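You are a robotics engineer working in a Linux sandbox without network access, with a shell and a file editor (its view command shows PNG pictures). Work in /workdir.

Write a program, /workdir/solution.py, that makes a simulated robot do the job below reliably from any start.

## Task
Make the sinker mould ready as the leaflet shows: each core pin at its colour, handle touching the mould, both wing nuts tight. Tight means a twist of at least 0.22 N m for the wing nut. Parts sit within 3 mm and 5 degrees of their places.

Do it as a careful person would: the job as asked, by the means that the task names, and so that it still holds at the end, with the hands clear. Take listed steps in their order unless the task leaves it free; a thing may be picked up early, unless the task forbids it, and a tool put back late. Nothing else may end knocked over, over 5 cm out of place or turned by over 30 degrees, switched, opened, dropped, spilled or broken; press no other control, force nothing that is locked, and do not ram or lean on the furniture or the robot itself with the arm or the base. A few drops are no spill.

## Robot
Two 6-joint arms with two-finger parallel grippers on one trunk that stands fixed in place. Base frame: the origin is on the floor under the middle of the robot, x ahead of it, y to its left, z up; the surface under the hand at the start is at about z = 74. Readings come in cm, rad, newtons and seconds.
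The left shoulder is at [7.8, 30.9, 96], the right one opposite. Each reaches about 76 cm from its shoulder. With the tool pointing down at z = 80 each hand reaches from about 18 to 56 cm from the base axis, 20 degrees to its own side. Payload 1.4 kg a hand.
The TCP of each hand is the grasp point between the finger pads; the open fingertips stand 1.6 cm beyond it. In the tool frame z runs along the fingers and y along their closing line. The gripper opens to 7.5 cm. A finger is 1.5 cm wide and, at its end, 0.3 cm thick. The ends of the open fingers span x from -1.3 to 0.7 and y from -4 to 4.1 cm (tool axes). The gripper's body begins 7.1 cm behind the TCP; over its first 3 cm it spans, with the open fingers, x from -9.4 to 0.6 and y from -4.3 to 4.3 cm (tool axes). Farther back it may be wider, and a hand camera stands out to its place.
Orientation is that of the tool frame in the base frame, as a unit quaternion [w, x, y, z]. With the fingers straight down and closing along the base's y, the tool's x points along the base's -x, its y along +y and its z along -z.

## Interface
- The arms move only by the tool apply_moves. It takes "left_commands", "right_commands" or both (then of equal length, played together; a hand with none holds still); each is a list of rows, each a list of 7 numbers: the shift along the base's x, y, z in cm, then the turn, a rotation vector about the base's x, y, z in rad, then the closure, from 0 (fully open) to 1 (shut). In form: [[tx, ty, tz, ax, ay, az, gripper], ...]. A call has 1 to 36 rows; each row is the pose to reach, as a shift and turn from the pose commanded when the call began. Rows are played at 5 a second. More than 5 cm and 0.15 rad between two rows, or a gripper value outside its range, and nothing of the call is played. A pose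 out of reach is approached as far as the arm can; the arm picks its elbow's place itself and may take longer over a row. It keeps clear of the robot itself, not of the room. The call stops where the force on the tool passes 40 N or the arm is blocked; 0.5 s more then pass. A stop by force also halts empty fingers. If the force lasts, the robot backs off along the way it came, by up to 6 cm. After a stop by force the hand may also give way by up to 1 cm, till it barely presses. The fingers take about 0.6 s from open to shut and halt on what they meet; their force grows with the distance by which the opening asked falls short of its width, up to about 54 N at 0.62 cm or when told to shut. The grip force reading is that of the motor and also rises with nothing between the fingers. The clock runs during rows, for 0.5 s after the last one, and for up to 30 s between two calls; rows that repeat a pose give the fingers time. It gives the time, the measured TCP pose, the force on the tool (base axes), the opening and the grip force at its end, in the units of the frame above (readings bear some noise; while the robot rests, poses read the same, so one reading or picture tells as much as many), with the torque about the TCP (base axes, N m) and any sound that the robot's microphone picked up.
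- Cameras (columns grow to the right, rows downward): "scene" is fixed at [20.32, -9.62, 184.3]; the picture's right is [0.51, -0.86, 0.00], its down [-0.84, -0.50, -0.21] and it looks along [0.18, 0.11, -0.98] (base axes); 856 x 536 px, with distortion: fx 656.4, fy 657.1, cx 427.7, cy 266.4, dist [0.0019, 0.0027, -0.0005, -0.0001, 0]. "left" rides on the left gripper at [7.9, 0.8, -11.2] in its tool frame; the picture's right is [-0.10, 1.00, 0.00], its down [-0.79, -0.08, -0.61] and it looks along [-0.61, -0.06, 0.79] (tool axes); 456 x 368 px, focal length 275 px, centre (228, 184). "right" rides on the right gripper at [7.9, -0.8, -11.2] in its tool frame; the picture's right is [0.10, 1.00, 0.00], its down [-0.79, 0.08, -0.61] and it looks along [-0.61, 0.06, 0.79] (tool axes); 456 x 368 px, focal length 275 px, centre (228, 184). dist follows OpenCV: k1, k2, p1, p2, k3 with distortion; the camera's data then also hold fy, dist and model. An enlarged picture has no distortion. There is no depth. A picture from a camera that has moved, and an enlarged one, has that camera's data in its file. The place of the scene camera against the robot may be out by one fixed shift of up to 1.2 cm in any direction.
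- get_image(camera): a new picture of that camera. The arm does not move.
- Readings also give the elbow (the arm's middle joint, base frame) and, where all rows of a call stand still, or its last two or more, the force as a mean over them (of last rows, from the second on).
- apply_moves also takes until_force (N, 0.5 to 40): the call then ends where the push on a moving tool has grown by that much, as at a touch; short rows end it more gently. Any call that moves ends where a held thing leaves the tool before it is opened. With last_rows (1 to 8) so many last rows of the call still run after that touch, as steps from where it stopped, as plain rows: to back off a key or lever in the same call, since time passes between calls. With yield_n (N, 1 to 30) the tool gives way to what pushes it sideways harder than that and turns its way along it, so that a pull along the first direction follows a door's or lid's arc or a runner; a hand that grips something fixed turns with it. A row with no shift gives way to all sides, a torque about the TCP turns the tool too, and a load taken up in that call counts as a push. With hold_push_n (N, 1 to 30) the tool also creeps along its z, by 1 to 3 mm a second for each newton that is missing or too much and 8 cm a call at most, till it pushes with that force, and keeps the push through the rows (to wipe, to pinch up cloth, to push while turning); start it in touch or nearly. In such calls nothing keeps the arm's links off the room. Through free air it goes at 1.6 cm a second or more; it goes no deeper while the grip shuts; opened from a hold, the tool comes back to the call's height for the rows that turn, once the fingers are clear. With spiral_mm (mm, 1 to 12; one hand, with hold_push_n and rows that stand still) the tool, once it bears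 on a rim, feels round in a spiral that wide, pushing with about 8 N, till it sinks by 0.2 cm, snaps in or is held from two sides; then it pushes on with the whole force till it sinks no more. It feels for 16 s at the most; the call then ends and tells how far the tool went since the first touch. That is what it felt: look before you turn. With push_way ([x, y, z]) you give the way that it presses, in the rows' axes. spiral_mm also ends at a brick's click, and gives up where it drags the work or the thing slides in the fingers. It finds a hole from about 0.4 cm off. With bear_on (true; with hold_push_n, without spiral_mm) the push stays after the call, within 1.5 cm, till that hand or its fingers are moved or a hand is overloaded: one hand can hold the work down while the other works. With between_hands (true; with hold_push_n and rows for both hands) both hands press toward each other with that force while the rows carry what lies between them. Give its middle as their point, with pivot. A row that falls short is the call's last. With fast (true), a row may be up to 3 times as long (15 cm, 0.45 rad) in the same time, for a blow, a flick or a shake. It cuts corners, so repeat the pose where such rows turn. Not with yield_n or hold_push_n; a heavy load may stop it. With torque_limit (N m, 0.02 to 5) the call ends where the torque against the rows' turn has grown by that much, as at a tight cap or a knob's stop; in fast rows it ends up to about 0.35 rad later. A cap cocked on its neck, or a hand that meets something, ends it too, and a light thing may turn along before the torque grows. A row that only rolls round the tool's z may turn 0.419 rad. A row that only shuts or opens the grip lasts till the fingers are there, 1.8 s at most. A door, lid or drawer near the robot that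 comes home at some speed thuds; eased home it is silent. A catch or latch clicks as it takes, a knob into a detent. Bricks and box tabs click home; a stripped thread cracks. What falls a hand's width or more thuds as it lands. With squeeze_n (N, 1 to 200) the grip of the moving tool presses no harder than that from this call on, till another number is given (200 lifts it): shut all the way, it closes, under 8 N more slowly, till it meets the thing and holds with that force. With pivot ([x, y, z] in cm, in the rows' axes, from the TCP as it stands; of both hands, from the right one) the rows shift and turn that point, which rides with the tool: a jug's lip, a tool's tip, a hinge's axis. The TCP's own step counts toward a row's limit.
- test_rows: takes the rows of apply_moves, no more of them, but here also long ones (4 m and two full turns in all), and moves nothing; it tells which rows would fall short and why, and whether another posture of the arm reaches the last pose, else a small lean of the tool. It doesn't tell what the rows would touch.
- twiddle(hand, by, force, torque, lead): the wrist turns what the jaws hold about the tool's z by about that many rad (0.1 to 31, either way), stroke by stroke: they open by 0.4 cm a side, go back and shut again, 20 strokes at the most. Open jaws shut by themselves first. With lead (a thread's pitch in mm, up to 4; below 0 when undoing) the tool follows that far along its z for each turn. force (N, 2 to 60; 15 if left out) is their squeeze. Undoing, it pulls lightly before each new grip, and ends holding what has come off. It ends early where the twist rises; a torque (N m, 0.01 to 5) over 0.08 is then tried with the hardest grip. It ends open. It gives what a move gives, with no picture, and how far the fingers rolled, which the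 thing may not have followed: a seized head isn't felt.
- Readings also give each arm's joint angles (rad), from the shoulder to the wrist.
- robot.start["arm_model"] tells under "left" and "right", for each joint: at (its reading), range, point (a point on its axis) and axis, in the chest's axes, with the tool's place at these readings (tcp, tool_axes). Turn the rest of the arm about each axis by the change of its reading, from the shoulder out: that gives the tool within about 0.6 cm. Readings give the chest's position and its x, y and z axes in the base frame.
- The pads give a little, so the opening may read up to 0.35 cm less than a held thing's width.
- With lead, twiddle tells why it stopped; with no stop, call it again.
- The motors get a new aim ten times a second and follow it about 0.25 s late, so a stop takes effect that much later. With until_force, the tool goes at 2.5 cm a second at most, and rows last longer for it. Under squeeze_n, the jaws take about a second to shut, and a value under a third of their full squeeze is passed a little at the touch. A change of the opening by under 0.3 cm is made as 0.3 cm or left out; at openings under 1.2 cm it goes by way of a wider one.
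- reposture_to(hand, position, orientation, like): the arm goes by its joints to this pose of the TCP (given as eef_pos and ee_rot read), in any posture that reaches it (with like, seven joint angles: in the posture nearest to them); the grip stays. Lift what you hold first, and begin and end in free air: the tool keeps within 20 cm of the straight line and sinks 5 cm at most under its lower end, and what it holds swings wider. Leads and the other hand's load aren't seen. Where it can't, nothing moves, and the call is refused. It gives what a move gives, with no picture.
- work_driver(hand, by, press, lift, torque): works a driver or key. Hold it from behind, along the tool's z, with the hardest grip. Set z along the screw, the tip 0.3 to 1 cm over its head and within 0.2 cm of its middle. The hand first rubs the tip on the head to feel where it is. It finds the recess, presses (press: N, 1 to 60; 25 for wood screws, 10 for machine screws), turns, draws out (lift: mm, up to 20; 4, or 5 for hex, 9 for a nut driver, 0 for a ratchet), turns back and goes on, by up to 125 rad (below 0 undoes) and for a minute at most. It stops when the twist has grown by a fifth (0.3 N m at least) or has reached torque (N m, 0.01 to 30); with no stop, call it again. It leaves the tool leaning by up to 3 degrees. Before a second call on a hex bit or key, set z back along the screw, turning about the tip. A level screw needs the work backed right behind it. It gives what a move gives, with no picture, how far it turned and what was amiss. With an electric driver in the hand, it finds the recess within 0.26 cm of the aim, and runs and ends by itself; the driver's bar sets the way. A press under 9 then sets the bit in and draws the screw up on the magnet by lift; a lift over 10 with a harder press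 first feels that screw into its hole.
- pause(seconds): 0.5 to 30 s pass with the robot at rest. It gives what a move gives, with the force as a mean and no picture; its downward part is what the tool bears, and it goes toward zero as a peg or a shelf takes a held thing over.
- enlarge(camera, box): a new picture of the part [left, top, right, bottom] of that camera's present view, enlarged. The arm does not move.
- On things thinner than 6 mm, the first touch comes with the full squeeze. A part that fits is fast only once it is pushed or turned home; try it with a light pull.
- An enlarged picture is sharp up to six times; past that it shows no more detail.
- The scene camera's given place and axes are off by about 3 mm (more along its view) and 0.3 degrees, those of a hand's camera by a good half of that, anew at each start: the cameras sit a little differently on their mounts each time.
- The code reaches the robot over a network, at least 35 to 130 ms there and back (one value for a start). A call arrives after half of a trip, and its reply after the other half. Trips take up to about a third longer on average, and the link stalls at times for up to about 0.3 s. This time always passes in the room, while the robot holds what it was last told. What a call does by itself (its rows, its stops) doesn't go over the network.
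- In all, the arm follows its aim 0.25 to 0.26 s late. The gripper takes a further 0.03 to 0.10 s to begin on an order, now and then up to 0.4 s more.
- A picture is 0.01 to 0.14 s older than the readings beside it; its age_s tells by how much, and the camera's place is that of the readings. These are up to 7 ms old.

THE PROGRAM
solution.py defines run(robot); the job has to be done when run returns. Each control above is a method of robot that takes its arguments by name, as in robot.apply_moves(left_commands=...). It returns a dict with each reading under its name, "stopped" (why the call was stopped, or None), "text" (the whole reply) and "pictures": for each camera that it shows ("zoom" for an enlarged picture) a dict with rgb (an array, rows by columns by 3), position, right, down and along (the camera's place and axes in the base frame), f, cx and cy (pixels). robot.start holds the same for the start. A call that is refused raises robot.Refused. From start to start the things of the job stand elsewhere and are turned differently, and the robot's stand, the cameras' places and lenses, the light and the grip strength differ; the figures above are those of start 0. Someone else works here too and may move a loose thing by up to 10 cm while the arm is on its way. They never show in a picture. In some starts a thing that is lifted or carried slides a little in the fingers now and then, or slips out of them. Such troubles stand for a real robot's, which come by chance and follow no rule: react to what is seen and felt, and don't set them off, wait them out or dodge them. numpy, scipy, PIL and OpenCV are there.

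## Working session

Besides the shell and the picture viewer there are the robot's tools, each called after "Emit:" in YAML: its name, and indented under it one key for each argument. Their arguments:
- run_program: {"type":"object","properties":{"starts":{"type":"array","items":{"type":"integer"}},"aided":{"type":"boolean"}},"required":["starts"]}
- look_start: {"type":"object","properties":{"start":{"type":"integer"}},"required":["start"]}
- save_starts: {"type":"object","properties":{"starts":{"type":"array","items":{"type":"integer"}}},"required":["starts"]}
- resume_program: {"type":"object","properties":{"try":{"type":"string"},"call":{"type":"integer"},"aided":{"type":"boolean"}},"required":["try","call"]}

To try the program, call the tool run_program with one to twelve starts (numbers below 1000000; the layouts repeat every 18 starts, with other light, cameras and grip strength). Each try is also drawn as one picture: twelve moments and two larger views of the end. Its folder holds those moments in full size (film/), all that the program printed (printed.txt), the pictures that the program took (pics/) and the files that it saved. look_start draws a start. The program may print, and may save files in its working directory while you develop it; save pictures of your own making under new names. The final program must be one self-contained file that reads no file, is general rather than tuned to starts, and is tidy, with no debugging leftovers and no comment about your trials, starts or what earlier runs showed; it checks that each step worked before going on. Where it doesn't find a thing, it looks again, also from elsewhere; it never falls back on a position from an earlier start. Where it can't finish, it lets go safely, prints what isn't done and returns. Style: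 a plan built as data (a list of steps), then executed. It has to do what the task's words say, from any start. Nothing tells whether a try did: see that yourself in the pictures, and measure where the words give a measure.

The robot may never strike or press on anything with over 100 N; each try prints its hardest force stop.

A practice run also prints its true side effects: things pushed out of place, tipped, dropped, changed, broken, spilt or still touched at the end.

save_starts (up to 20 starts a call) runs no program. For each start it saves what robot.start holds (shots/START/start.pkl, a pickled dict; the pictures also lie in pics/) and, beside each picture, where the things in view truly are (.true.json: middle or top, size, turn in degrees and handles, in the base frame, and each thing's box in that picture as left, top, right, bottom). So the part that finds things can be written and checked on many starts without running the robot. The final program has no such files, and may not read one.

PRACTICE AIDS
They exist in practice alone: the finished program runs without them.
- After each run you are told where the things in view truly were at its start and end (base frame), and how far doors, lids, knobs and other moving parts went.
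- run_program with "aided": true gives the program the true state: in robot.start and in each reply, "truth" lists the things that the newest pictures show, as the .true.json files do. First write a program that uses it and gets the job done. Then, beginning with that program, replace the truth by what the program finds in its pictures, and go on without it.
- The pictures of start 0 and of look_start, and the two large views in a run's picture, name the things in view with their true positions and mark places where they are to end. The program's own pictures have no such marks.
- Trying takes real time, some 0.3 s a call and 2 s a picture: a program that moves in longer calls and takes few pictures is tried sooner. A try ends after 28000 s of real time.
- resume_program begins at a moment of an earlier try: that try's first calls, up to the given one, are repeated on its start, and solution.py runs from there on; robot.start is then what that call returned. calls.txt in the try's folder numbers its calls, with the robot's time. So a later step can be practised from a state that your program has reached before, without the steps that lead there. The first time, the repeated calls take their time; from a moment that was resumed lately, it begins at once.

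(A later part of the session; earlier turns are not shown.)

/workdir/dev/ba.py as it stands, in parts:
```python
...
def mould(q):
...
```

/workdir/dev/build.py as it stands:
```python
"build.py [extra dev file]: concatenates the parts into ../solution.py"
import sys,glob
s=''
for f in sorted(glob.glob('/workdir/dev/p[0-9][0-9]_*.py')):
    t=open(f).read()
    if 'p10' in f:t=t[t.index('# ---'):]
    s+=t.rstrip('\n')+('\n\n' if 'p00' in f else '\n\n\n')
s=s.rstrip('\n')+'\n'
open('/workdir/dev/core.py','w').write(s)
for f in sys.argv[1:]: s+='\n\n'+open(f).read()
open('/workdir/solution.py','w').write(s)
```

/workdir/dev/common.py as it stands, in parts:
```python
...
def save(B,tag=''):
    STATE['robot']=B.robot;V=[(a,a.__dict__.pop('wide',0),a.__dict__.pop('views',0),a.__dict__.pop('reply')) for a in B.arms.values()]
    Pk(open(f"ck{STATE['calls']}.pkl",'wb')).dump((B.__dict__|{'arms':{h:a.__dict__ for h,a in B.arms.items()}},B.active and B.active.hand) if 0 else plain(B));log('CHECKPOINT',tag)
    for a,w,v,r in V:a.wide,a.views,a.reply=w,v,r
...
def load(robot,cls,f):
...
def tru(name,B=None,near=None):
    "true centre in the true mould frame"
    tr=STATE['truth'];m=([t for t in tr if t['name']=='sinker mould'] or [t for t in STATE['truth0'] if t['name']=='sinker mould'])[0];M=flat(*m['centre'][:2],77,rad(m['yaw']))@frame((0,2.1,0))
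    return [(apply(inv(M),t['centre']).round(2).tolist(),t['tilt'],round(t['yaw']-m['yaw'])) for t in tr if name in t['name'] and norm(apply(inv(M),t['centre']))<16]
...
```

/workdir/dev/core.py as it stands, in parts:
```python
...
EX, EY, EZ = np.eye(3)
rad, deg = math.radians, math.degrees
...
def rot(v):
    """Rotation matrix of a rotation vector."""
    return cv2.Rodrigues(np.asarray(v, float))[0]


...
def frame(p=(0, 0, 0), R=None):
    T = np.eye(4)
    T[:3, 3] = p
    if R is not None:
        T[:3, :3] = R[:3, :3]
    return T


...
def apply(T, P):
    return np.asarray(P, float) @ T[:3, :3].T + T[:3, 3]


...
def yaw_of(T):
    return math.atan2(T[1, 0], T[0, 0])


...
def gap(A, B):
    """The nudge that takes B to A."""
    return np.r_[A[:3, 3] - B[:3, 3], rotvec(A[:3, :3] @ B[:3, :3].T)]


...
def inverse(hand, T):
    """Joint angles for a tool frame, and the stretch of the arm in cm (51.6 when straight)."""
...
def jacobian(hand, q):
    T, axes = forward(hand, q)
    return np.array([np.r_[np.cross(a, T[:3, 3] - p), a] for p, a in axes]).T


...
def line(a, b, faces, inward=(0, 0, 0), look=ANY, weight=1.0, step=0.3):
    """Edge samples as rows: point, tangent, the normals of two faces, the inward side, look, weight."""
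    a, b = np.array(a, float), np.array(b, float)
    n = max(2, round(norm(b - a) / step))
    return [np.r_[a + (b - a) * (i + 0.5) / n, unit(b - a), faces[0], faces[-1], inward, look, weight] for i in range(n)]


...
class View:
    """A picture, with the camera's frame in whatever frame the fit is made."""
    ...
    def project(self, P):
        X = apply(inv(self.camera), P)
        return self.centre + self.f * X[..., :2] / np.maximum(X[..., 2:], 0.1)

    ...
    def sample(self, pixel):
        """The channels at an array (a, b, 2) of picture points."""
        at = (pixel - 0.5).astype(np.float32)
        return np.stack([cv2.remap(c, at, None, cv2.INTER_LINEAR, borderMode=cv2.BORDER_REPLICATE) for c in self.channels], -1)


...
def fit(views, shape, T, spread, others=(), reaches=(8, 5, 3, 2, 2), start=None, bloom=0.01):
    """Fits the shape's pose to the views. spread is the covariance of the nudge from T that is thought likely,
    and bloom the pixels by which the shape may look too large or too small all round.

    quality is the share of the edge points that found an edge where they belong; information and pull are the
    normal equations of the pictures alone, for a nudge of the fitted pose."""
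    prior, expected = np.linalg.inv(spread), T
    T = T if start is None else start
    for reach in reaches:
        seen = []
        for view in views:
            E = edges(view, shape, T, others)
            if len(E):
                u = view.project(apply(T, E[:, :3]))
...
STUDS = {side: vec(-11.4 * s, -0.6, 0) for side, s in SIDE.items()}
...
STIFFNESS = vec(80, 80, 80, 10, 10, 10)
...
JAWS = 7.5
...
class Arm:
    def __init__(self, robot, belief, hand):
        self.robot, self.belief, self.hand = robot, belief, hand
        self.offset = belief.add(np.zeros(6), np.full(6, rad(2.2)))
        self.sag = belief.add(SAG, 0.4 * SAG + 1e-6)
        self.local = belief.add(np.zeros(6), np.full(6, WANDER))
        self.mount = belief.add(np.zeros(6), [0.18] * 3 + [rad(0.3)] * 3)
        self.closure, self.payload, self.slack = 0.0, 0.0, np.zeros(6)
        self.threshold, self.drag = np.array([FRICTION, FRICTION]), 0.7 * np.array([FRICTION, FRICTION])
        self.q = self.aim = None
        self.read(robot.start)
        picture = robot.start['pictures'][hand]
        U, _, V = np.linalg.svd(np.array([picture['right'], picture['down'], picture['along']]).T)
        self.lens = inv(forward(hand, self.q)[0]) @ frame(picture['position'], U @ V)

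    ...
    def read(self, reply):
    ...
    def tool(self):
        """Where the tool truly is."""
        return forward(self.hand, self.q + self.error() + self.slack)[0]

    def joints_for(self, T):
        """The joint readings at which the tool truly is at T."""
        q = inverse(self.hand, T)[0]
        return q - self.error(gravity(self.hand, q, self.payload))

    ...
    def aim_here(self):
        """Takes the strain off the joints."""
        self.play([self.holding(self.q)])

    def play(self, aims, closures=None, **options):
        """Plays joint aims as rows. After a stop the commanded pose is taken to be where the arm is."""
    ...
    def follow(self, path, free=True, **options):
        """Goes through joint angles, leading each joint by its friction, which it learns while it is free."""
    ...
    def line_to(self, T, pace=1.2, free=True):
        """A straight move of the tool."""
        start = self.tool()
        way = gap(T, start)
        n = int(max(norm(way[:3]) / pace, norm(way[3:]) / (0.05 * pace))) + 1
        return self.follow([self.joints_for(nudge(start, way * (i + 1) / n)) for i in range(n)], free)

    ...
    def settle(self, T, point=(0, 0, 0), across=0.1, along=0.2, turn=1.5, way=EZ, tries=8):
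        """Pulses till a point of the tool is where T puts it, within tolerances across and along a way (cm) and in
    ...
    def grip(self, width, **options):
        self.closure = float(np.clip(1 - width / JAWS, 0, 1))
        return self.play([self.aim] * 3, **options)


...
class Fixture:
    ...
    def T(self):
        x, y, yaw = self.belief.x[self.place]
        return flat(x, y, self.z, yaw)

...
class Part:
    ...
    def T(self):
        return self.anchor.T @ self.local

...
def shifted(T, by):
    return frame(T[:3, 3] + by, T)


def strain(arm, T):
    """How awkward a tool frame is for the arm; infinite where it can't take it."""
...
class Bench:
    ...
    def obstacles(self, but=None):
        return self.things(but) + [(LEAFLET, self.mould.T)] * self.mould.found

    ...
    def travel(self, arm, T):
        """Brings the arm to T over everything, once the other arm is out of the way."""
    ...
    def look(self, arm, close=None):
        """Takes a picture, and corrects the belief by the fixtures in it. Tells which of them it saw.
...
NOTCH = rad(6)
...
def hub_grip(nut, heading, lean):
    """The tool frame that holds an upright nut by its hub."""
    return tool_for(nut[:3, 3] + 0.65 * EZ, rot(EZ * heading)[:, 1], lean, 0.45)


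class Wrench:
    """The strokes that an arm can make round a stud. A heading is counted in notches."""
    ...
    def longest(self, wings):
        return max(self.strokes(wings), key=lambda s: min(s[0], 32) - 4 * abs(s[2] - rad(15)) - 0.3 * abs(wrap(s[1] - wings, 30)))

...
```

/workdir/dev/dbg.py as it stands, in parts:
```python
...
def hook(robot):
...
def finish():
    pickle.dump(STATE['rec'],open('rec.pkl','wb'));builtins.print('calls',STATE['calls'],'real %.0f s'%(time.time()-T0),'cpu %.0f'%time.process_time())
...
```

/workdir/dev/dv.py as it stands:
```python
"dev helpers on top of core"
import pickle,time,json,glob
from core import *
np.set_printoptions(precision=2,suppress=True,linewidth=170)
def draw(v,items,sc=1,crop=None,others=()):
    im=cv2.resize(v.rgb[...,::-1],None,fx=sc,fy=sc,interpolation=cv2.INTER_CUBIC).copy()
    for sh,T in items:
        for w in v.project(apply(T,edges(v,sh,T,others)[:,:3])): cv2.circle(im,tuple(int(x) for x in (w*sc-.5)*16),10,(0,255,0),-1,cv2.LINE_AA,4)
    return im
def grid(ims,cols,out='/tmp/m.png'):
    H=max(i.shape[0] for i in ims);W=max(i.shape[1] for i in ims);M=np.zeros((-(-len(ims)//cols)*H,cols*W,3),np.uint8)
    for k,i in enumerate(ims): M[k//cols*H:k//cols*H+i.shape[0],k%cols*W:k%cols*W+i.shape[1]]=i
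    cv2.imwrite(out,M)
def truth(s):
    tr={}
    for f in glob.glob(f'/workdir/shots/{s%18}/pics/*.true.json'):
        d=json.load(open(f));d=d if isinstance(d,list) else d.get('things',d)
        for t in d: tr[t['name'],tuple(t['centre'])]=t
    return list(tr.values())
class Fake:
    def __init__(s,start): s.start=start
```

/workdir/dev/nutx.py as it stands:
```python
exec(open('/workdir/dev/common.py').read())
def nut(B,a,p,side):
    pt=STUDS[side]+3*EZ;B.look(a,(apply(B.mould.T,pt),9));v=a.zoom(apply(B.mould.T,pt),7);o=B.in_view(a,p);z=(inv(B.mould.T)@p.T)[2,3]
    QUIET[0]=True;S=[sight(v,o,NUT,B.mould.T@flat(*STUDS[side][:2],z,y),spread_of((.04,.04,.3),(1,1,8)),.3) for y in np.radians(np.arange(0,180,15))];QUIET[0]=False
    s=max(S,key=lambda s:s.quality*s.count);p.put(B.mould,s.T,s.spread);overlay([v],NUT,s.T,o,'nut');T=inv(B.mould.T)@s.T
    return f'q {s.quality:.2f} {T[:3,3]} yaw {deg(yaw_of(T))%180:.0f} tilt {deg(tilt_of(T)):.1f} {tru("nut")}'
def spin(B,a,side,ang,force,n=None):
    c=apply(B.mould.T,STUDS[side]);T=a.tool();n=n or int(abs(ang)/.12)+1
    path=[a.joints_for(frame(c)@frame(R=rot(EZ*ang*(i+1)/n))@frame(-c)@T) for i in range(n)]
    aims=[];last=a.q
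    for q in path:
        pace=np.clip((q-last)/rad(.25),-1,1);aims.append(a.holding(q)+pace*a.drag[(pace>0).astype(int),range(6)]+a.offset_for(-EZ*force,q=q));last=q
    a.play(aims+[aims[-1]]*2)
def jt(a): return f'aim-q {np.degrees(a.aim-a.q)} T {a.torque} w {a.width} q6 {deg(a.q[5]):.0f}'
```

View /workdir/start0/pics/000_scene.png

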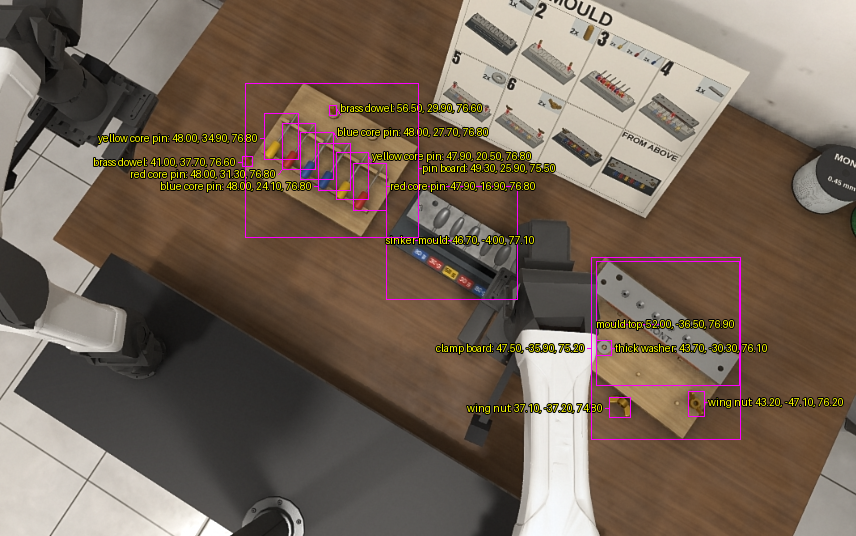

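```bash
cd /workdir/dev; cat > x5.py <<'E'
exec(open('/workdir/dev/nutx.py').read())
def run(robot):
  hook(robot)
  try:
    B=load(robot,Hands,'/workdir/runs/021_start14/ck822.pkl');side='right';a=B.arms['right'];p=[q for q in B.parts if q.name=='nut' and q.anchor is B.mould][0]
    W=Wrench(a,B.mould.T@frame(STUDS[side]+1.8*EZ),B.obstacles(p));total=0;stuck=False
    for k in range(22):
        c=apply(B.mould.T,STUDS[side]);N=frame((c[0],c[1],p.T[2,3]+.1));w=round(yaw_of(p.T)/NOTCH)
        n,h,lean=W.longest(w);T=hub_grip(N,h*NOTCH,lean);log('stroke',k,n,h-w,deg(lean),np.degrees(inverse('right',T)[0]))
        a.closure=1-6.5/JAWS
        if k==0:B.travel(a,shifted(T,2.5*EZ))
        else:
            hs=np.linspace(h0,h0+(h-h0)%60,int((h-h0)%60/1.5)+2)[1:]
            a.follow([a.joints_for(shifted(hub_grip(N,x*NOTCH,l0+(lean-l0)*(i+1)/len(hs)),.5*EZ)) for i,x in enumerate(hs)])
        B.look(a);a.line_to(T,.6);pl=a.settle(T,(0,0,1),.15,.15,3);a.grip(0);log('gripped',pl,jt(a),gap(a.tool(),T)[:3])
        y0=yaw_of(a.tool());done=0
        for m in np.diff(np.linspace(0,n,int(n/8)+2)):
            spin(B,a,side,-m*NOTCH,0);done+=m;log('  turn',jt(a),'F',a.force,tru('nut'))
            if abs(a.aim[5]-a.q[5])>rad(2.6):stuck=True;break
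        total+=done*6
        if stuck:break
        h0,l0=h-n,lean
        a.aim_here();a.grip(6.5);log('after',total,nut(B,a,p,side))
    save(B,'seat')
  except Exception: print(traceback.format_exc()[-600:])
  finish()
E
python build.py x5.py
```

```text
(no output)
```

Emit:
resume_program:
  try: "021_start14"
  call: 822
  aided: true

```text
start 14: the program ran to its end; ended at 1224 s after 175 calls; force stops 0; side effects: mould nut1 is still touched; picture: runs/023_start14/film.png
truly, at the start (base frame, cm): sinker mould middle [48.4, -4.5, 77.1], turned -85.0 degrees; blue core pin middle [46.8, 25.4, 76.8], turned -89.0 degrees; red core pin middle [46.7, 29.0, 76.8], turned -89.0 degrees; yellow core pin middle [46.7, 32.6, 76.8], turned -89.0 degrees; red core pin middle [47.0, 14.6, 76.8], turned -89.0 degrees; blue core pin middle [46.9, 21.8, 76.8], turned -89.0 degrees; yellow core pin middle [47.0, 18.2, 76.8], turned -89.0 degrees; brass dowel middle [55.3, 27.7, 76.6], turned 91.0 degrees; brass dowel middle [37.2, 3.1, 75.4], turned 25.0 degrees; mould top middle [55.9, -36.2, 76.9], turned -89.0 degrees; thick washer middle [46.7, -26.3, 76.1], turned 91.0 degrees; thick washer middle [46.8, -31.3, 76.1], turned 91.0 degrees; wing nut middle [45.3, -35.9, 76.2], turned 48.0 degrees; wing nut middle [49.8, -50.7, 75.0], turned -167.0 degrees; pin board middle [48.2, 23.6, 75.5], turned -89.0 degrees; clamp board middle [51.4, -36.2, 75.2], turned -89.0 degrees
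truly, at the end (base frame, cm): sinker mould middle [48.4, -4.5, 77.1], turned -85.0 degrees; blue core pin middle [48.6, 3.0, 77.0], turned -85.0 degrees; red core pin middle [48.9, 0.1, 77.0], turned -85.0 degrees; yellow core pin middle [49.1, -3.0, 77.0], turned -85.0 degrees; red core pin middle [49.4, -5.9, 77.0], turned -85.0 degrees; blue core pin middle [49.6, -8.9, 77.0], turned -86.0 degrees; yellow core pin middle [49.9, -11.9, 77.0], turned -85.0 degrees; brass dowel middle [53.0, -14.0, 76.8], turned -4.0 degrees; brass dowel middle [51.3, 5.5, 76.8], turned 62.0 degrees; mould top middle [50.5, -4.3, 77.7], turned -85.0 degrees; thick washer middle [48.9, 6.9, 78.6], turned 96.0 degrees; thick washer middle [50.7, -19.9, 74.2], turned 169.0 degrees; wing nut middle [50.9, -15.7, 79.8], turned 110.0 degrees; wing nut middle [49.8, -50.7, 75.0], turned -167.0 degrees; clamp board middle [51.4, -36.2, 75.2], turned -89.0 degrees; leaflet middle [77.6, -8.8, 87.3], turned -99.0 degrees
calls 997 real 178 s cpu 9
```

```bash
cd /workdir/runs/023_start14; grep -v -E "  (fix|sight)" log.txt | cut -c1-200
```

```text
[822 0s] stroke 0 32 34 14.999999999999998 [ 16.99  51.34 -23.13 -29.55  14.94 -84.83]
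[827 4s] gripped 1 aim-q [-0.05 -0.06 -0.03 -0.02  0.21 -0.1 ] T [ 0.02  0.03 -0.02] w 1.54 q6 -85 [ 0.03 -0.05 -0.06]
[828 6s]   turn aim-q [ 0.08 -1.68  0.83 -0.94 -1.11  1.04] T [ 0.04 -0.01  0.14] w 1.54 q6 -46 F [11.2  3.4  0.1] [([11.38, -0.59, 3.5], 0, 129)]
[829 8s]   turn aim-q [ 0.06 -1.01  1.22 -1.37 -0.95  1.03] T [-0.05 -0.03  0.11] w 1.54 q6 -9 F [ 6.1  1.9 -0.4] [([11.47, -0.59, 3.5], 0, 91)]
[830 10s]   turn aim-q [ 0.    1.03 -1.67  0.85 -0.85  1.09] T [-0.06 -0.04  0.13] w 1.54 q6 28 F [-10.8  -3.7   0.3] [([11.47, -0.59, 3.5], 0, 53)]
[831 12s]   turn aim-q [ 0.03  1.19 -1.27  0.44 -1.16  1.2 ] T [-0.04  0.2   0.11] w 1.56 q6 67 F [-9.7 -3.5  0. ] [([11.47, -0.59, 3.4], 0, 15)]
[832 14s]   turn aim-q [ 0.03  1.41 -1.69  0.79  0.59  1.1 ] T [-0.03 -0.08  0.11] w 1.56 q6 106 F [-11.8  -5.4   0.4] [([11.38, -0.59, 3.4], 0, -23)]
[837 17s] after 192.0 q 0.96 [11.4  -0.63  2.48] yaw 157 tilt 1.2 [([11.38, -0.59, 3.4], 0, -23)]
[837 17s] stroke 1 32 4 8.0 [ 19.54  52.49 -24.63 -29.75   7.78 -76.33]
[844 21s] gripped 3 aim-q [ 0.04  0.04 -0.01  0.    0.    0.  ] T [0.03 0.07 0.01] w 1.56 q6 -78 [ 0.01 -0.01  0.05]
[845 23s]   turn aim-q [-0.25  0.83 -1.32 -0.9  -0.72  0.95] T [0.07 0.35 0.12] w 1.56 q6 -40 F [-11.2  -3.6  -0.3] [([11.38, -0.59, 3.4], 0, -60)]
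[846 25s]   turn aim-q [-0.38  0.01 -0.05 -0.45 -0.78  0.95] T [0.04 0.16 0.12] w 1.56 q6 -4 F [-6.5 -1.4  0.4] [([11.38, -0.59, 3.4], 0, 262)]
[847 26s]   turn aim-q [-0.3  -1.33  1.38  0.1  -0.72  1.17] T [ 0.11 -0.19  0.12] w 1.56 q6 32 F [6.6 1.8 0.3] [([11.38, -0.59, 3.4], 0, 225)]
[848 28s]   turn aim-q [-0.19 -1.67  0.94  0.36 -0.66  1.06] T [ 0.13 -0.01  0.11] w 1.56 q6 70 F [ 9.4  3.7 -0.7] [([11.38, -0.59, 3.4], 0, 187)]
[849 30s]   turn aim-q [ 0.09 -1.4   0.37  0.86  0.88  1.3 ] T [-0.16  0.02  0.09] w 1.56 q6 108 F [11.8  3.1 -0.7] [([11.47, -0.59, 3.4], 0, 149)]
[854 33s] after 384.0 q 0.96 [11.4  -0.61  2.25] yaw 150 tilt 1.0 [([11.38, -0.59, 3.4], 0, 149)]
[854 33s] stroke 2 31 4 8.0 [ 19.47  52.91 -24.83 -30.75   7.54 -70.35]
[859 37s] gripped 1 aim-q [-0.04 -0.05  0.07  0.03  0.19 -0.13] T [0.01 0.07 0.06] w 1.56 q6 -71 [ 0.05  0.   -0.1 ]
[860 39s]   turn aim-q [-0.38  0.5  -1.06 -0.42 -0.7   0.95] T [0.09 0.21 0.14] w 1.56 q6 -25 F [-13.1  -3.7  -0.1] [([11.38, -0.59, 3.4], 0, 107)]
[861 41s]   turn aim-q [-0.38 -0.2  -0.17  1.1  -0.7   1.12] T [0.15 0.02 0.11] w 1.56 q6 18 F [-2.1 -0.8  0. ] [([11.38, -0.59, 3.3], 0, 61)]
[862 43s]   turn aim-q [-0.13 -1.4   1.01  0.39 -0.71  1.14] T [ 0.16 -0.1   0.08] w 1.56 q6 63 F [ 5.7  2.9 -0.2] [([11.38, -0.59, 3.3], 0, 16)]
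[863 45s]   turn aim-q [ 0.05 -1.45  0.86  0.39  0.86  1.05] T [-0.21 -0.08  0.13] w 1.56 q6 110 F [11.6  2.9 -0.3] [([11.47, -0.59, 3.3], 0, -30)]
[868 48s] after 570.0 q 0.91 [11.4  -0.65  2.14] yaw 150 tilt 1.2 [([11.38, -0.59, 3.3], 0, -31)]
[868 48s] stroke 3 31 4 8.0 [ 19.47  52.97 -24.72 -30.94   7.54 -70.35]
[873 52s] gripped 1 aim-q [ 0.07 -0.06 -0.1   0.38 -0.16  0.  ] T [-0.03  0.05 -0.01] w 1.56 q6 -71 [-0.01  0.05 -0.16]
[874 54s]   turn aim-q [-0.41  0.52 -0.98 -0.17 -0.71  1.11] T [0.01 0.32 0.12] w 1.56 q6 -26 F [-9.7 -3.5 -0.2] [([11.38, -0.59, 3.3], 0, -72)]
[875 56s]   turn aim-q [-0.34 -0.67  0.51  0.38 -0.84  1.25] T [ 0.08 -0.05  0.13] w 1.56 q6 18 F [ 5.8  2.1 -0.3] [([11.38, -0.59, 3.3], 0, 242)]
[876 58s]   turn aim-q [-0.17 -1.44  0.91  0.5  -0.66  1.1 ] T [0.1  0.01 0.11] w 1.56 q6 62 F [ 5.7  2.  -0.8] [([11.38, -0.59, 3.3], 0, 196)]
[877 60s]   turn aim-q [ 0.12 -1.06  0.61  0.7   0.66  1.2 ] T [-0.2   0.01  0.08] w 1.56 q6 109 F [ 9.4  3.3 -0.4] [([11.47, -0.59, 3.2], 0, 150)]
[882 62s] after 756.0 q 0.96 [11.41 -0.57  2.24] yaw 150 tilt 1.3 [([11.38, -0.59, 3.2], 0, 150)]
[882 62s] stroke 4 31 4 8.0 [ 19.47  52.92 -24.86 -30.75   7.54 -70.35]
[889 67s] gripped 3 aim-q [-0.04  0.08 -0.06  0.22 -0.06  0.01] T [ 0.05  0.07 -0.05] w 1.56 q6 -72 [0.05 0.02 0.03]
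[890 69s]   turn aim-q [-0.3   0.45 -0.9  -0.58 -0.79  1.06] T [0.06 0.25 0.12] w 1.56 q6 -27 F [-9.1 -3.2  0. ] [([11.38, -0.59, 3.2], 0, 108)]
[891 71s]   turn aim-q [-0.38 -0.95  0.81  0.4  -0.72  1.04] T [ 0.11 -0.04  0.13] w 1.56 q6 17 F [6.  1.8 0.2] [([11.38, -0.59, 3.2], 0, 62)]
[892 73s]   turn aim-q [-0.17 -1.67  1.19  0.58 -0.67  1.27] T [0.1  0.09 0.11] w 1.56 q6 62 F [11.7  4.  -0.1] [([11.38, -0.59, 3.2], 0, 16)]
[893 75s]   turn aim-q [ 0.11 -1.52  1.12  0.39  0.7   1.14] T [-0.14 -0.01  0.12] w 1.56 q6 108 F [11.6  3.2  0.2] [([11.47, -0.59, 3.2], 0, -30)]
[898 78s] after 942.0 q 0.93 [11.4  -0.61  2.07] yaw 150 tilt 1.2 [([11.38, -0.59, 3.2], 0, -30)]
[898 78s] stroke 5 31 4 8.0 [ 19.48  53.04 -24.68 -31.05   7.54 -70.35]
[910 84s] gripped 8 aim-q [-0.04  0.12 -0.01  0.03  0.03 -0.03] T [-0.05  0.    0.01] w 1.56 q6 -72 [0.03 0.01 0.08]
[911 86s]   turn aim-q [-0.37  0.32 -0.71 -0.88 -0.86  1.1 ] T [0.03 0.29 0.11] w 1.56 q6 -27 F [-4.6 -1.9 -0.7] [([11.38, -0.59, 3.2], 0, -73)]
[912 88s]   turn aim-q [-0.38 -1.07  0.75  0.31 -0.82  0.98] T [0.05 0.01 0.12] w 1.56 q6 17 F [12.3  4.   0.4] [([11.38, -0.59, 3.1], 0, 241)]
[913 90s]   turn aim-q [-0.21 -2.11  1.39  0.27 -0.42  1.01] T [ 0.2  -0.15  0.12] w 1.56 q6 62 F [10.3  4.   0.5] [([11.38, -0.59, 3.1], 0, 195)]
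[914 92s]   turn aim-q [ 0.09 -1.45  0.84  0.61  0.7   1.04] T [-0.17 -0.14  0.1 ] w 1.56 q6 109 F [ 8.9  2.3 -0.1] [([11.38, -0.59, 3.1], 0, 149)]
[919 94s] after 1128.0 q 1.00 [11.41 -0.57  2.13] yaw 149 tilt 1.2 [([11.38, -0.59, 3.1], 0, 149)]
[919 94s] stroke 6 31 4 8.0 [ 19.48  53.01 -24.76 -30.94   7.54 -70.35]
[923 98s] gripped 0 aim-q [ 0.05 -0.01  0.26 -0.12 -0.16 -0.26] T [-0.03  0.11 -0.04] w 1.56 q6 -71 [ 0.11 -0.06  0.13]
[924 100s]   turn aim-q [-0.41  0.57 -1.23 -0.77 -0.94  0.83] T [0.06 0.29 0.1 ] w 1.56 q6 -26 F [-9.7 -3.1 -0.2] [([11.38, -0.59, 3.1], 0, 108)]
[925 102s]   turn aim-q [-0.37 -0.63  0.45  0.67 -0.83  1.17] T [ 0.14 -0.05  0.13] w 1.56 q6 18 F [5.8 2.  0.4] [([11.38, -0.59, 3.1], 0, 62)]
[926 104s]   turn aim-q [-0.19 -1.87  1.02  0.8  -0.59  1.26] T [ 0.11 -0.04  0.12] w 1.56 q6 62 F [11.8  4.4  0.7] [([11.38, -0.59, 3.1], 0, 16)]
[927 106s]   turn aim-q [ 0.1  -1.59  0.9   0.66  0.64  0.96] T [-0.13 -0.19  0.1 ] w 1.56 q6 109 F [8.9 1.7 0.5] [([11.38, -0.59, 3.1], 0, -30)]
[932 109s] after 1314.0 q 0.96 [11.41 -0.58  2.06] yaw 150 tilt 1.0 [([11.38, -0.59, 3.1], 0, -30)]
[932 109s] stroke 7 31 4 8.0 [ 19.48  53.06 -24.7  -31.05   7.54 -70.35]
[940 113s] gripped 4 aim-q [ 0.07  0.18 -0.09  0.11 -0.03 -0.08] T [-0.02  0.03  0.03] w 1.56 q6 -71 [0.02 0.01 0.11]
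[941 115s]   turn aim-q [-0.35  0.75 -1.41 -0.96 -0.84  0.89] T [0.18 0.   0.08] w 1.56 q6 -26 F [-15.7  -4.7  -0.1] [([11.38, -0.59, 3.0], 0, -74)]
[942 117s]   turn aim-q [-0.38 -0.93  0.96  0.29 -0.81  0.99] T [ 0.07 -0.03  0.12] w 1.56 q6 18 F [11.9  3.2  1.4] [([11.38, -0.59, 3.0], 0, 240)]
[943 119s]   turn aim-q [-0.23 -1.85  0.75  1.08 -0.61  1.07] T [0.13 0.05 0.16] w 1.56 q6 63 F [12.3  4.5  0.9] [([11.38, -0.59, 3.0], 0, 194)]
[944 120s]   turn aim-q [ 0.07 -1.97  1.42  0.41  0.84  1.32] T [-0.19 -0.18  0.11] w 1.56 q6 109 F [11.3  3.2  0.6] [([11.38, -0.59, 3.0], 0, 148)]
[949 123s] after 1500.0 q 0.96 [11.41 -0.58  2.  ] yaw 149 tilt 1.0 [([11.38, -0.59, 3.0], 0, 148)]
[949 123s] stroke 8 31 4 8.0 [ 19.48  53.11 -24.66 -31.14   7.54 -70.34]
[953 126s] gripped 0 aim-q [ 0.02  0.11 -0.1   0.04 -0.    0.16] T [ 0.    0.08 -0.03] w 1.56 q6 -72 [ 0.05 -0.11  0.06]
[954 128s]   turn aim-q [-0.35  0.46 -0.99 -1.24 -0.96  1.26] T [0.08 0.29 0.14] w 1.56 q6 -27 F [-12.7  -3.9  -0.3] [([11.38, -0.59, 3.0], 0, 107)]
[955 130s]   turn aim-q [-0.41 -0.86  0.85  0.24 -0.86  1.29] T [ 0.06 -0.05  0.14] w 1.56 q6 17 F [ 6.2  3.1 -0.6] [([11.38, -0.59, 3.0], 0, 61)]
[956 132s]   turn aim-q [-0.23 -2.36  1.57  0.31 -0.57  1.25] T [ 0.18 -0.2   0.1 ] w 1.56 q6 61 F [11.3  3.4  0. ] [([11.38, -0.59, 2.9], 0, 15)]
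[957 134s]   turn aim-q [ 0.06 -2.08  1.1   0.45  0.79  1.04] T [-0.18 -0.08  0.12] w 1.56 q6 108 F [10.8  2.5 -0.7] [([11.38, -0.59, 2.9], 0, -31)]
[962 137s] after 1686.0 q 0.91 [11.4  -0.58  1.92] yaw 149 tilt 0.8 [([11.38, -0.59, 2.9], 0, -31)]
[962 137s] stroke 9 31 4 8.0 [ 19.48  53.17 -24.58 -31.28   7.54 -70.34]
[967 141s] gripped 1 aim-q [-0.02  0.01 -0.02  0.15  0.24 -0.  ] T [-0.01  0.05 -0.06] w 1.56 q6 -72 [ 0.01 -0.06 -0.01]
[968 143s]   turn aim-q [-0.31  0.52 -1.05 -0.85 -0.9   0.98] T [0.1  0.27 0.11] w 1.56 q6 -26 F [-11.9  -4.4   0.2] [([11.38, -0.59, 2.9], 0, -73)]
[969 145s]   turn aim-q [-0.36 -0.82  0.64  0.56 -0.79  1.22] T [ 0.13 -0.06  0.12] w 1.56 q6 17 F [10.   4.1  1.1] [([11.38, -0.59, 2.9], 0, 241)]
[970 147s]   turn aim-q [-0.13 -2.32  1.56  0.31 -0.66  1.03] T [ 0.26 -0.24  0.11] w 1.56 q6 62 F [11.3  4.1  0.9] [([11.38, -0.59, 2.9], 0, 195)]
[971 149s]   turn aim-q [ 0.1  -1.71  0.56  0.89  0.71  0.95] T [-0.14 -0.06  0.12] w 1.56 q6 109 F [ 4.4  1.5 -0.9] [([11.38, -0.59, 2.9], 0, 149)]
[976 151s] after 1872.0 q 0.95 [11.41 -0.58  1.87] yaw 149 tilt 1.0 [([11.38, -0.59, 2.9], 0, 149)]
[976 151s] stroke 10 31 4 8.0 [ 19.48  53.21 -24.52 -31.37   7.54 -70.34]
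[980 154s] gripped 0 aim-q [-0.13  0.16 -0.38  0.5  -0.03 -0.31] T [-0.01  0.08  0.02] w 1.56 q6 -72 [ 0.   -0.02 -0.03]
[981 156s]   turn aim-q [-0.35  0.84 -1.33 -0.54 -0.91  1.04] T [0.08 0.39 0.11] w 1.56 q6 -26 F [-10.7  -3.3  -1. ] [([11.38, -0.59, 2.9], 0, 108)]
[982 158s]   turn aim-q [-0.39 -0.57  0.3   0.68 -0.75  0.83] T [0.26 0.01 0.13] w 1.56 q6 18 F [4.5 1.6 0. ] [([11.38, -0.59, 2.8], 0, 61)]
[983 160s]   turn aim-q [-0.16 -2.2   1.18  0.55 -0.78  1.21] T [0.16 0.07 0.15] w 1.56 q6 62 F [13.2  3.9 -0.5] [([11.38, -0.59, 2.8], 0, 16)]
[984 162s]   turn aim-q [ 0.08 -2.38  1.31  0.25  0.67  1.27] T [-0.08 -0.42  0.12] w 1.56 q6 109 F [11.1  4.1  0. ] [([11.38, -0.59, 2.8], 0, -30)]
[989 165s] after 2058.0 q 1.00 [11.4  -0.57  1.79] yaw 150 tilt 0.9 [([11.38, -0.59, 2.8], 0, -30)]
[989 165s] stroke 11 31 4 8.0 [ 19.48  53.28 -24.45 -31.51   7.54 -70.34]
[993 169s] gripped 0 aim-q [-0.02 -0.01  0.03  0.04 -0.1   0.17] T [-0.01  0.03 -0.04] w 1.56 q6 -72 [ 0.03 -0.11  0.  ]
[994 171s]   turn aim-q [-0.35  0.76 -1.48 -0.25 -1.02  1.25] T [0.08 0.31 0.11] w 1.56 q6 -27 F [-11.6  -3.6   0.2] [([11.38, -0.59, 2.8], 0, -72)]
[995 173s]   turn aim-q [-0.4  -0.83  0.69  0.46 -0.86  1.04] T [ 0.31 -0.19  0.12] w 1.56 q6 17 F [ 0.7 -0.1  0.1] [([11.38, -0.59, 2.8], 0, 242)]
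[996 176s]   turn aim-q [-0.22 -2.11  1.15  0.72 -0.7   2.48] T [ 0.23 -0.12  0.38] w 1.54 q6 60 F [8.5 1.5 0.5] [([11.38, -0.59, 2.8], 0, 200)]
[997 178s]   turn aim-q [-0.09 -1.94  1.26  0.62  1.31  2.76] T [-0.09  0.02  0.44] w 1.56 q6 105 F [8.9 2.2 0.2] [([11.38, -0.59, 2.8], 0, 195)]
[997 178s] CHECKPOINT seat
```

```bash
cd /workdir/dev
cat > x6.py <<'E'
exec(open('/workdir/dev/nutx.py').read())
def run(robot):
  hook(robot)
  try:
    B=load(robot,Hands,'/workdir/runs/023_start14/ck997.pkl');side='right';a=B.arms['right'];p=[q for q in B.parts if q.name=='nut' and q.anchor is B.mould][0]
    a.aim_here();a.grip(6.5);log('after',nut(B,a,p,side))
    c=apply(B.mould.T,STUDS[side]);N=frame((c[0],c[1],B.mould.T[2,3]+1.9));w=yaw_of(p.T)
    Ts=[hub_grip(N,w+k*math.pi-rad(15),rad(8)) for k in(0,1)];T=min(Ts,key=lambda T:abs(inverse('right',T)[0][5]+.3) if strain(a,T)<math.inf else 9)
    B.travel(a,shifted(T,2.5*EZ));B.look(a);a.line_to(T,.6);a.settle(T,(0,0,1),.15,.15,3);a.grip(0);log('gripped',jt(a))
    for k in range(30):
        T=a.tool();q=a.joints_for(frame(c)@frame(R=rot(-EZ*rad(1.5)))@frame(-c)@T)
        tq=min(.15+.06*k,2.);lead=np.clip((q-a.q)/rad(.1),-1,1)*a.drag.mean(0)*.7
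        off=jacobian('right',a.q).T@np.r_[0,0,0,0,0,-tq]/STIFFNESS
        a.play([a.q+lead+off]*4);log(f'{tq:.2f}',jt(a),'F',a.force,f'yaw {deg(yaw_of(a.tool())):.1f}',tru('nut'))
        if abs(a.q[5])>1.9:break
    a.aim_here();a.grip(6.5);log('after',nut(B,a,p,side))
  except Exception: print(traceback.format_exc()[-600:])
  finish()
E
python build.py x6.py
```

```text
(no output)
```

Emit:
resume_program:
  try: "023_start14"
  call: 997
  aided: true

```text
start 14: the program ran to its end; ended at 1286 s after 45 calls; force stops 0; side effects: none; picture: runs/024_start14/film.png
truly, at the start (base frame, cm): sinker mould middle [48.4, -4.5, 77.1], turned -85.0 degrees; blue core pin middle [46.8, 25.4, 76.8], turned -89.0 degrees; red core pin middle [46.7, 29.0, 76.8], turned -89.0 degrees; yellow core pin middle [46.7, 32.6, 76.8], turned -89.0 degrees; red core pin middle [47.0, 14.6, 76.8], turned -89.0 degrees; blue core pin middle [46.9, 21.8, 76.8], turned -89.0 degrees; yellow core pin middle [47.0, 18.2, 76.8], turned -89.0 degrees; brass dowel middle [55.3, 27.7, 76.6], turned 91.0 degrees; brass dowel middle [37.2, 3.1, 75.4], turned 25.0 degrees; mould top middle [55.9, -36.2, 76.9], turned -89.0 degrees; thick washer middle [46.7, -26.3, 76.1], turned 91.0 degrees; thick washer middle [46.8, -31.3, 76.1], turned 91.0 degrees; wing nut middle [45.3, -35.9, 76.2], turned 48.0 degrees; wing nut middle [49.8, -50.7, 75.0], turned -167.0 degrees; pin board middle [48.2, 23.6, 75.5], turned -89.0 degrees; clamp board middle [51.4, -36.2, 75.2], turned -89.0 degrees
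truly, at the end (base frame, cm): sinker mould middle [48.4, -4.5, 77.1], turned -85.0 degrees; blue core pin middle [48.6, 3.0, 77.0], turned -85.0 degrees; red core pin middle [48.9, 0.1, 77.0], turned -85.0 degrees; yellow core pin middle [49.1, -3.0, 77.0], turned -85.0 degrees; red core pin middle [49.4, -5.9, 77.0], turned -86.0 degrees; blue core pin middle [49.6, -8.9, 77.0], turned -86.0 degrees; yellow core pin middle [49.9, -11.9, 77.0], turned -85.0 degrees; brass dowel middle [52.9, -14.0, 76.8], turned -4.0 degrees; brass dowel middle [51.3, 5.5, 76.8], turned 62.0 degrees; mould top middle [50.5, -4.3, 77.7], turned -85.0 degrees; thick washer middle [48.9, 6.9, 78.6], turned 95.0 degrees; thick washer middle [50.7, -19.9, 74.2], turned 169.0 degrees; wing nut middle [50.9, -15.7, 79.8], turned 110.0 degrees; wing nut middle [49.8, -50.7, 75.0], turned -167.0 degrees; clamp board middle [51.4, -36.2, 75.2], turned -89.0 degrees; leaflet middle [77.6, -8.8, 87.3], turned -99.0 degrees
calls 1042 real 183 s cpu 2
```

```bash
cd /workdir/runs/024_start14; grep -v -E "  (fix|sight)" log.txt | cut -c1-200
```

```text
[1002 146s] after q 0.86 [11.4  -0.59  1.78] yaw 15 tilt 1.2 [([11.38, -0.59, 2.8], 0, 195)]
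[1007 150s] gripped aim-q [-0.05 -0.03  0.07 -0.03 -0.18 -0.12] T [-0.01 -0.08 -0.03] w 1.56 q6 -76
[1008 151s] 0.15 aim-q [-0.39  0.07 -0.79 -0.59 -0.52  1.32] T [ 0.02 -0.06  0.22] w 1.56 q6 -76 F [-13.2  -4.8  -1.4] yaw -85.7 [([11.38, -0.59, 2.8], 0, 195)]
[1009 152s] 0.21 aim-q [-0.1   0.22 -1.02 -0.46 -0.35  1.72] T [0.03 0.07 0.31] w 1.56 q6 -76 F [-8.1 -3.  -0.9] yaw -85.8 [([11.38, -0.59, 2.8], 0, 195)]
[1010 153s] 0.27 aim-q [-0.24  0.82 -0.9  -0.52 -0.63  2.01] T [0.   0.11 0.33] w 1.56 q6 -76 F [-9.3 -3.5 -0.3] yaw -85.9 [([11.38, -0.59, 2.8], 0, 195)]
[1011 154s] 0.33 aim-q [-0.16  0.25 -0.92 -0.52 -0.37  2.43] T [0.03 0.07 0.36] w 1.56 q6 -76 F [-6.8 -1.8  0.4] yaw -86.0 [([11.38, -0.59, 2.8], 0, 195)]
[1012 155s] 0.39 aim-q [-0.22  0.39 -0.86 -0.59 -0.66  2.66] T [0.04 0.05 0.39] w 1.56 q6 -76 F [-10.7  -3.9   0.5] yaw -86.2 [([11.38, -0.59, 2.8], 0, 195)]
[1013 156s] 0.45 aim-q [-0.23  0.19 -0.96 -0.44 -0.37  3.  ] T [0.05 0.06 0.39] w 1.56 q6 -75 F [-7.2 -3.7  0.2] yaw -86.5 [([11.38, -0.59, 2.8], 0, 195)]
[1014 157s] 0.51 aim-q [-0.3   0.45 -0.94 -0.4  -0.57  2.67] T [ 0.07 -0.04  0.4 ] w 1.54 q6 -74 F [-7.6 -2.9  0.7] yaw -87.3 [([11.38, -0.59, 2.8], 0, 195)]
[1015 158s] 0.57 aim-q [-0.29  0.29 -0.88 -0.39 -0.2   2.8 ] T [ 0.05 -0.04  0.39] w 1.54 q6 -73 F [-7.7 -2.9 -1.2] yaw -88.4 [([11.38, -0.59, 2.8], 0, 195)]
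[1016 159s] 0.63 aim-q [-0.23  0.14 -0.87 -0.36 -0.51  2.91] T [ 0.08 -0.05  0.42] w 1.54 q6 -72 F [-8.3 -3.5 -1. ] yaw -89.7 [([11.38, -0.59, 2.8], 0, 195)]
[1017 160s] 0.69 aim-q [-0.21  0.17 -0.93 -0.34 -0.29  3.47] T [ 0.06 -0.02  0.47] w 1.56 q6 -71 F [-8.5 -4.  -0.8] yaw -90.8 [([11.38, -0.59, 2.8], 0, 195)]
[1018 161s] 0.75 aim-q [-0.24  0.24 -0.96 -0.33  0.15  4.1 ] T [ 0.05 -0.16  0.66] w 1.56 q6 -70 F [-3.8 -2.1 -0.2] yaw -91.6 [([11.38, -0.59, 2.8], 0, 195)]
[1019 162s] 0.81 aim-q [-0.27  0.25 -0.9  -0.46  0.34  4.75] T [ 0.14 -0.23  0.72] w 1.56 q6 -70 F [-4.3 -3.   0.8] yaw -92.1 [([11.38, -0.59, 2.8], 0, 195)]
[1020 163s] 0.87 aim-q [-0.39  0.19 -0.97 -0.43  0.3   5.22] T [ 0.12 -0.32  0.9 ] w 1.56 q6 -69 F [-3.1 -3.  -0.4] yaw -92.5 [([11.38, -0.59, 2.8], 0, 195)]
[1021 164s] 0.93 aim-q [-0.32  0.25 -0.84 -0.58  0.22  5.7 ] T [ 0.23 -0.38  0.98] w 1.56 q6 -69 F [-12.6  -5.7  -0.6] yaw -92.7 [([11.38, -0.59, 2.8], 0, 195)]
[1022 165s] 0.99 aim-q [-0.35  0.2  -0.97 -0.44  0.1   5.99] T [ 0.2  -0.36  1.03] w 1.56 q6 -69 F [-4.7 -2.9 -0.7] yaw -93.0 [([11.38, -0.59, 2.8], 0, 195)]
[1023 166s] 1.05 aim-q [-0.38  0.39 -0.94 -0.49  0.3   6.37] T [ 0.27 -0.43  1.12] w 1.56 q6 -69 F [-8.7 -3.8 -0.2] yaw -93.2 [([11.38, -0.59, 2.8], 0, 195)]
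[1024 167s] 1.11 aim-q [-0.49  0.2  -0.97 -0.49  0.2   6.89] T [ 0.22 -0.47  1.09] w 1.56 q6 -69 F [-8.6 -4.5 -1.2] yaw -93.3 [([11.38, -0.59, 2.8], 0, 195)]
[1025 168s] 1.17 aim-q [-0.46  0.3  -0.92 -0.52  0.18  7.06] T [ 0.17 -0.44  1.2 ] w 1.56 q6 -68 F [-7.9 -4.6 -0.1] yaw -93.5 [([11.38, -0.59, 2.8], 0, 195)]
[1026 169s] 1.23 aim-q [-0.48  0.17 -0.92 -0.52  0.16  7.25] T [ 0.22 -0.54  1.23] w 1.58 q6 -68 F [-9.5 -4.  -1.5] yaw -93.9 [([11.38, -0.59, 2.8], 0, 195)]
[1027 170s] 1.29 aim-q [-0.5   0.19 -0.93 -0.46  0.17  7.45] T [ 0.21 -0.48  1.3 ] w 1.6 q6 -67 F [-9.5 -5.6  0. ] yaw -94.4 [([11.38, -0.59, 2.8], 0, 195)]
[1028 171s] 1.35 aim-q [-0.53  0.19 -0.97 -0.41  0.12  7.91] T [ 0.2  -0.53  1.33] w 1.6 q6 -67 F [-9.9 -5.  -1.1] yaw -94.8 [([11.38, -0.59, 2.8], 0, 195)]
[1029 172s] 1.41 aim-q [-0.58  0.16 -0.9  -0.47  0.16  8.06] T [ 0.19 -0.56  1.36] w 1.62 q6 -66 F [-10.   -5.   -1.4] yaw -95.4 [([11.38, -0.59, 2.8], 0, 195)]
[1030 173s] 1.47 aim-q [-0.64  0.22 -0.99 -0.35  0.24  7.92] T [ 0.28 -0.63  1.36] w 1.64 q6 -65 F [-10.3  -4.2  -0.6] yaw -96.4 [([11.38, -0.59, 2.8], 0, 195)]
[1031 174s] 1.53 aim-q [-0.7   0.32 -1.01 -0.27  0.15  8.01] T [ 0.24 -0.61  1.34] w 1.66 q6 -64 F [-9.3 -4.  -0.1] yaw -97.8 [([11.38, -0.59, 2.8], 0, 195)]
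[1032 175s] 1.59 aim-q [-0.68  0.47 -0.87 -0.27  0.14  7.96] T [ 0.15 -0.46  1.28] w 1.72 q6 -62 F [-13.1  -5.7   0.2] yaw -99.5 [([11.38, -0.59, 2.8], 0, 195)]
[1033 176s] 1.65 aim-q [-0.73  0.23 -0.87 -0.2   0.15  7.96] T [ 0.12 -0.53  1.31] w 1.78 q6 -60 F [-14.   -5.5  -0.8] yaw -101.6 [([11.38, -0.59, 2.8], 0, 195)]
[1034 177s] 1.71 aim-q [-0.76  0.25 -0.89 -0.15  0.09  7.98] T [ 0.19 -0.59  1.36] w 1.84 q6 -58 F [-14.3  -5.3  -0.8] yaw -104.0 [([11.38, -0.59, 2.8], 0, 195)]
[1035 178s] 1.77 aim-q [-0.83  0.27 -0.89 -0.17 -0.05  9.28] T [ 0.16 -0.56  1.54] w 1.88 q6 -56 F [-11.6  -5.2  -0.8] yaw -105.4 [([11.38, -0.59, 2.8], 0, 195)]
[1036 180s] 1.83 aim-q [-0.87  0.32 -0.94 -0.15 -0.22 10.28] T [ 0.16 -0.59  1.7 ] w 1.88 q6 -56 F [-13.6  -5.6  -1.2] yaw -106.2 [([11.38, -0.59, 2.8], 0, 195)]
[1037 181s] 1.89 aim-q [-0.92  0.39 -1.03 -0.09 -0.32 11.08] T [ 0.14 -0.4   1.86] w 1.9 q6 -55 F [-9.  -4.4  0. ] yaw -106.6 [([11.38, -0.59, 2.8], 0, 195)]
[1042 183s] after q 0.98 [11.4  -0.59  1.77] yaw 15 tilt 0.7 [([11.38, -0.59, 2.8], 0, 195)]
```

```bash
cd /workdir/dev
cat > t5.py <<'E'
from dv import *
ims=[]
for s in range(18):
    st=pickle.load(open(f'../shots/{s}/start.pkl','rb'));p=st['pictures']['scene']
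    cam=frame(p['position'],np.array([p['right'],p['down'],p['along']]).T);v=View(p,cam)
    xs=np.arange(85,10,-.4);ys=np.arange(66,-66,-.4)
    u=v.project(np.stack(np.broadcast_arrays(xs[:,None],ys,74.),-1));im=v.sample(u)[...,2::-1].clip(0,255).astype(np.uint8).copy()
    for x in(30,20):cv2.line(im,(0,int((85-x)/.4)),(400,int((85-x)/.4)),(0,255,0),1)
    cv2.putText(im,str(s),(3,15),0,.5,(0,255,255),2);ims.append(im)
grid(ims,4)
E
./r t5.py
```

```text
(no output)
```

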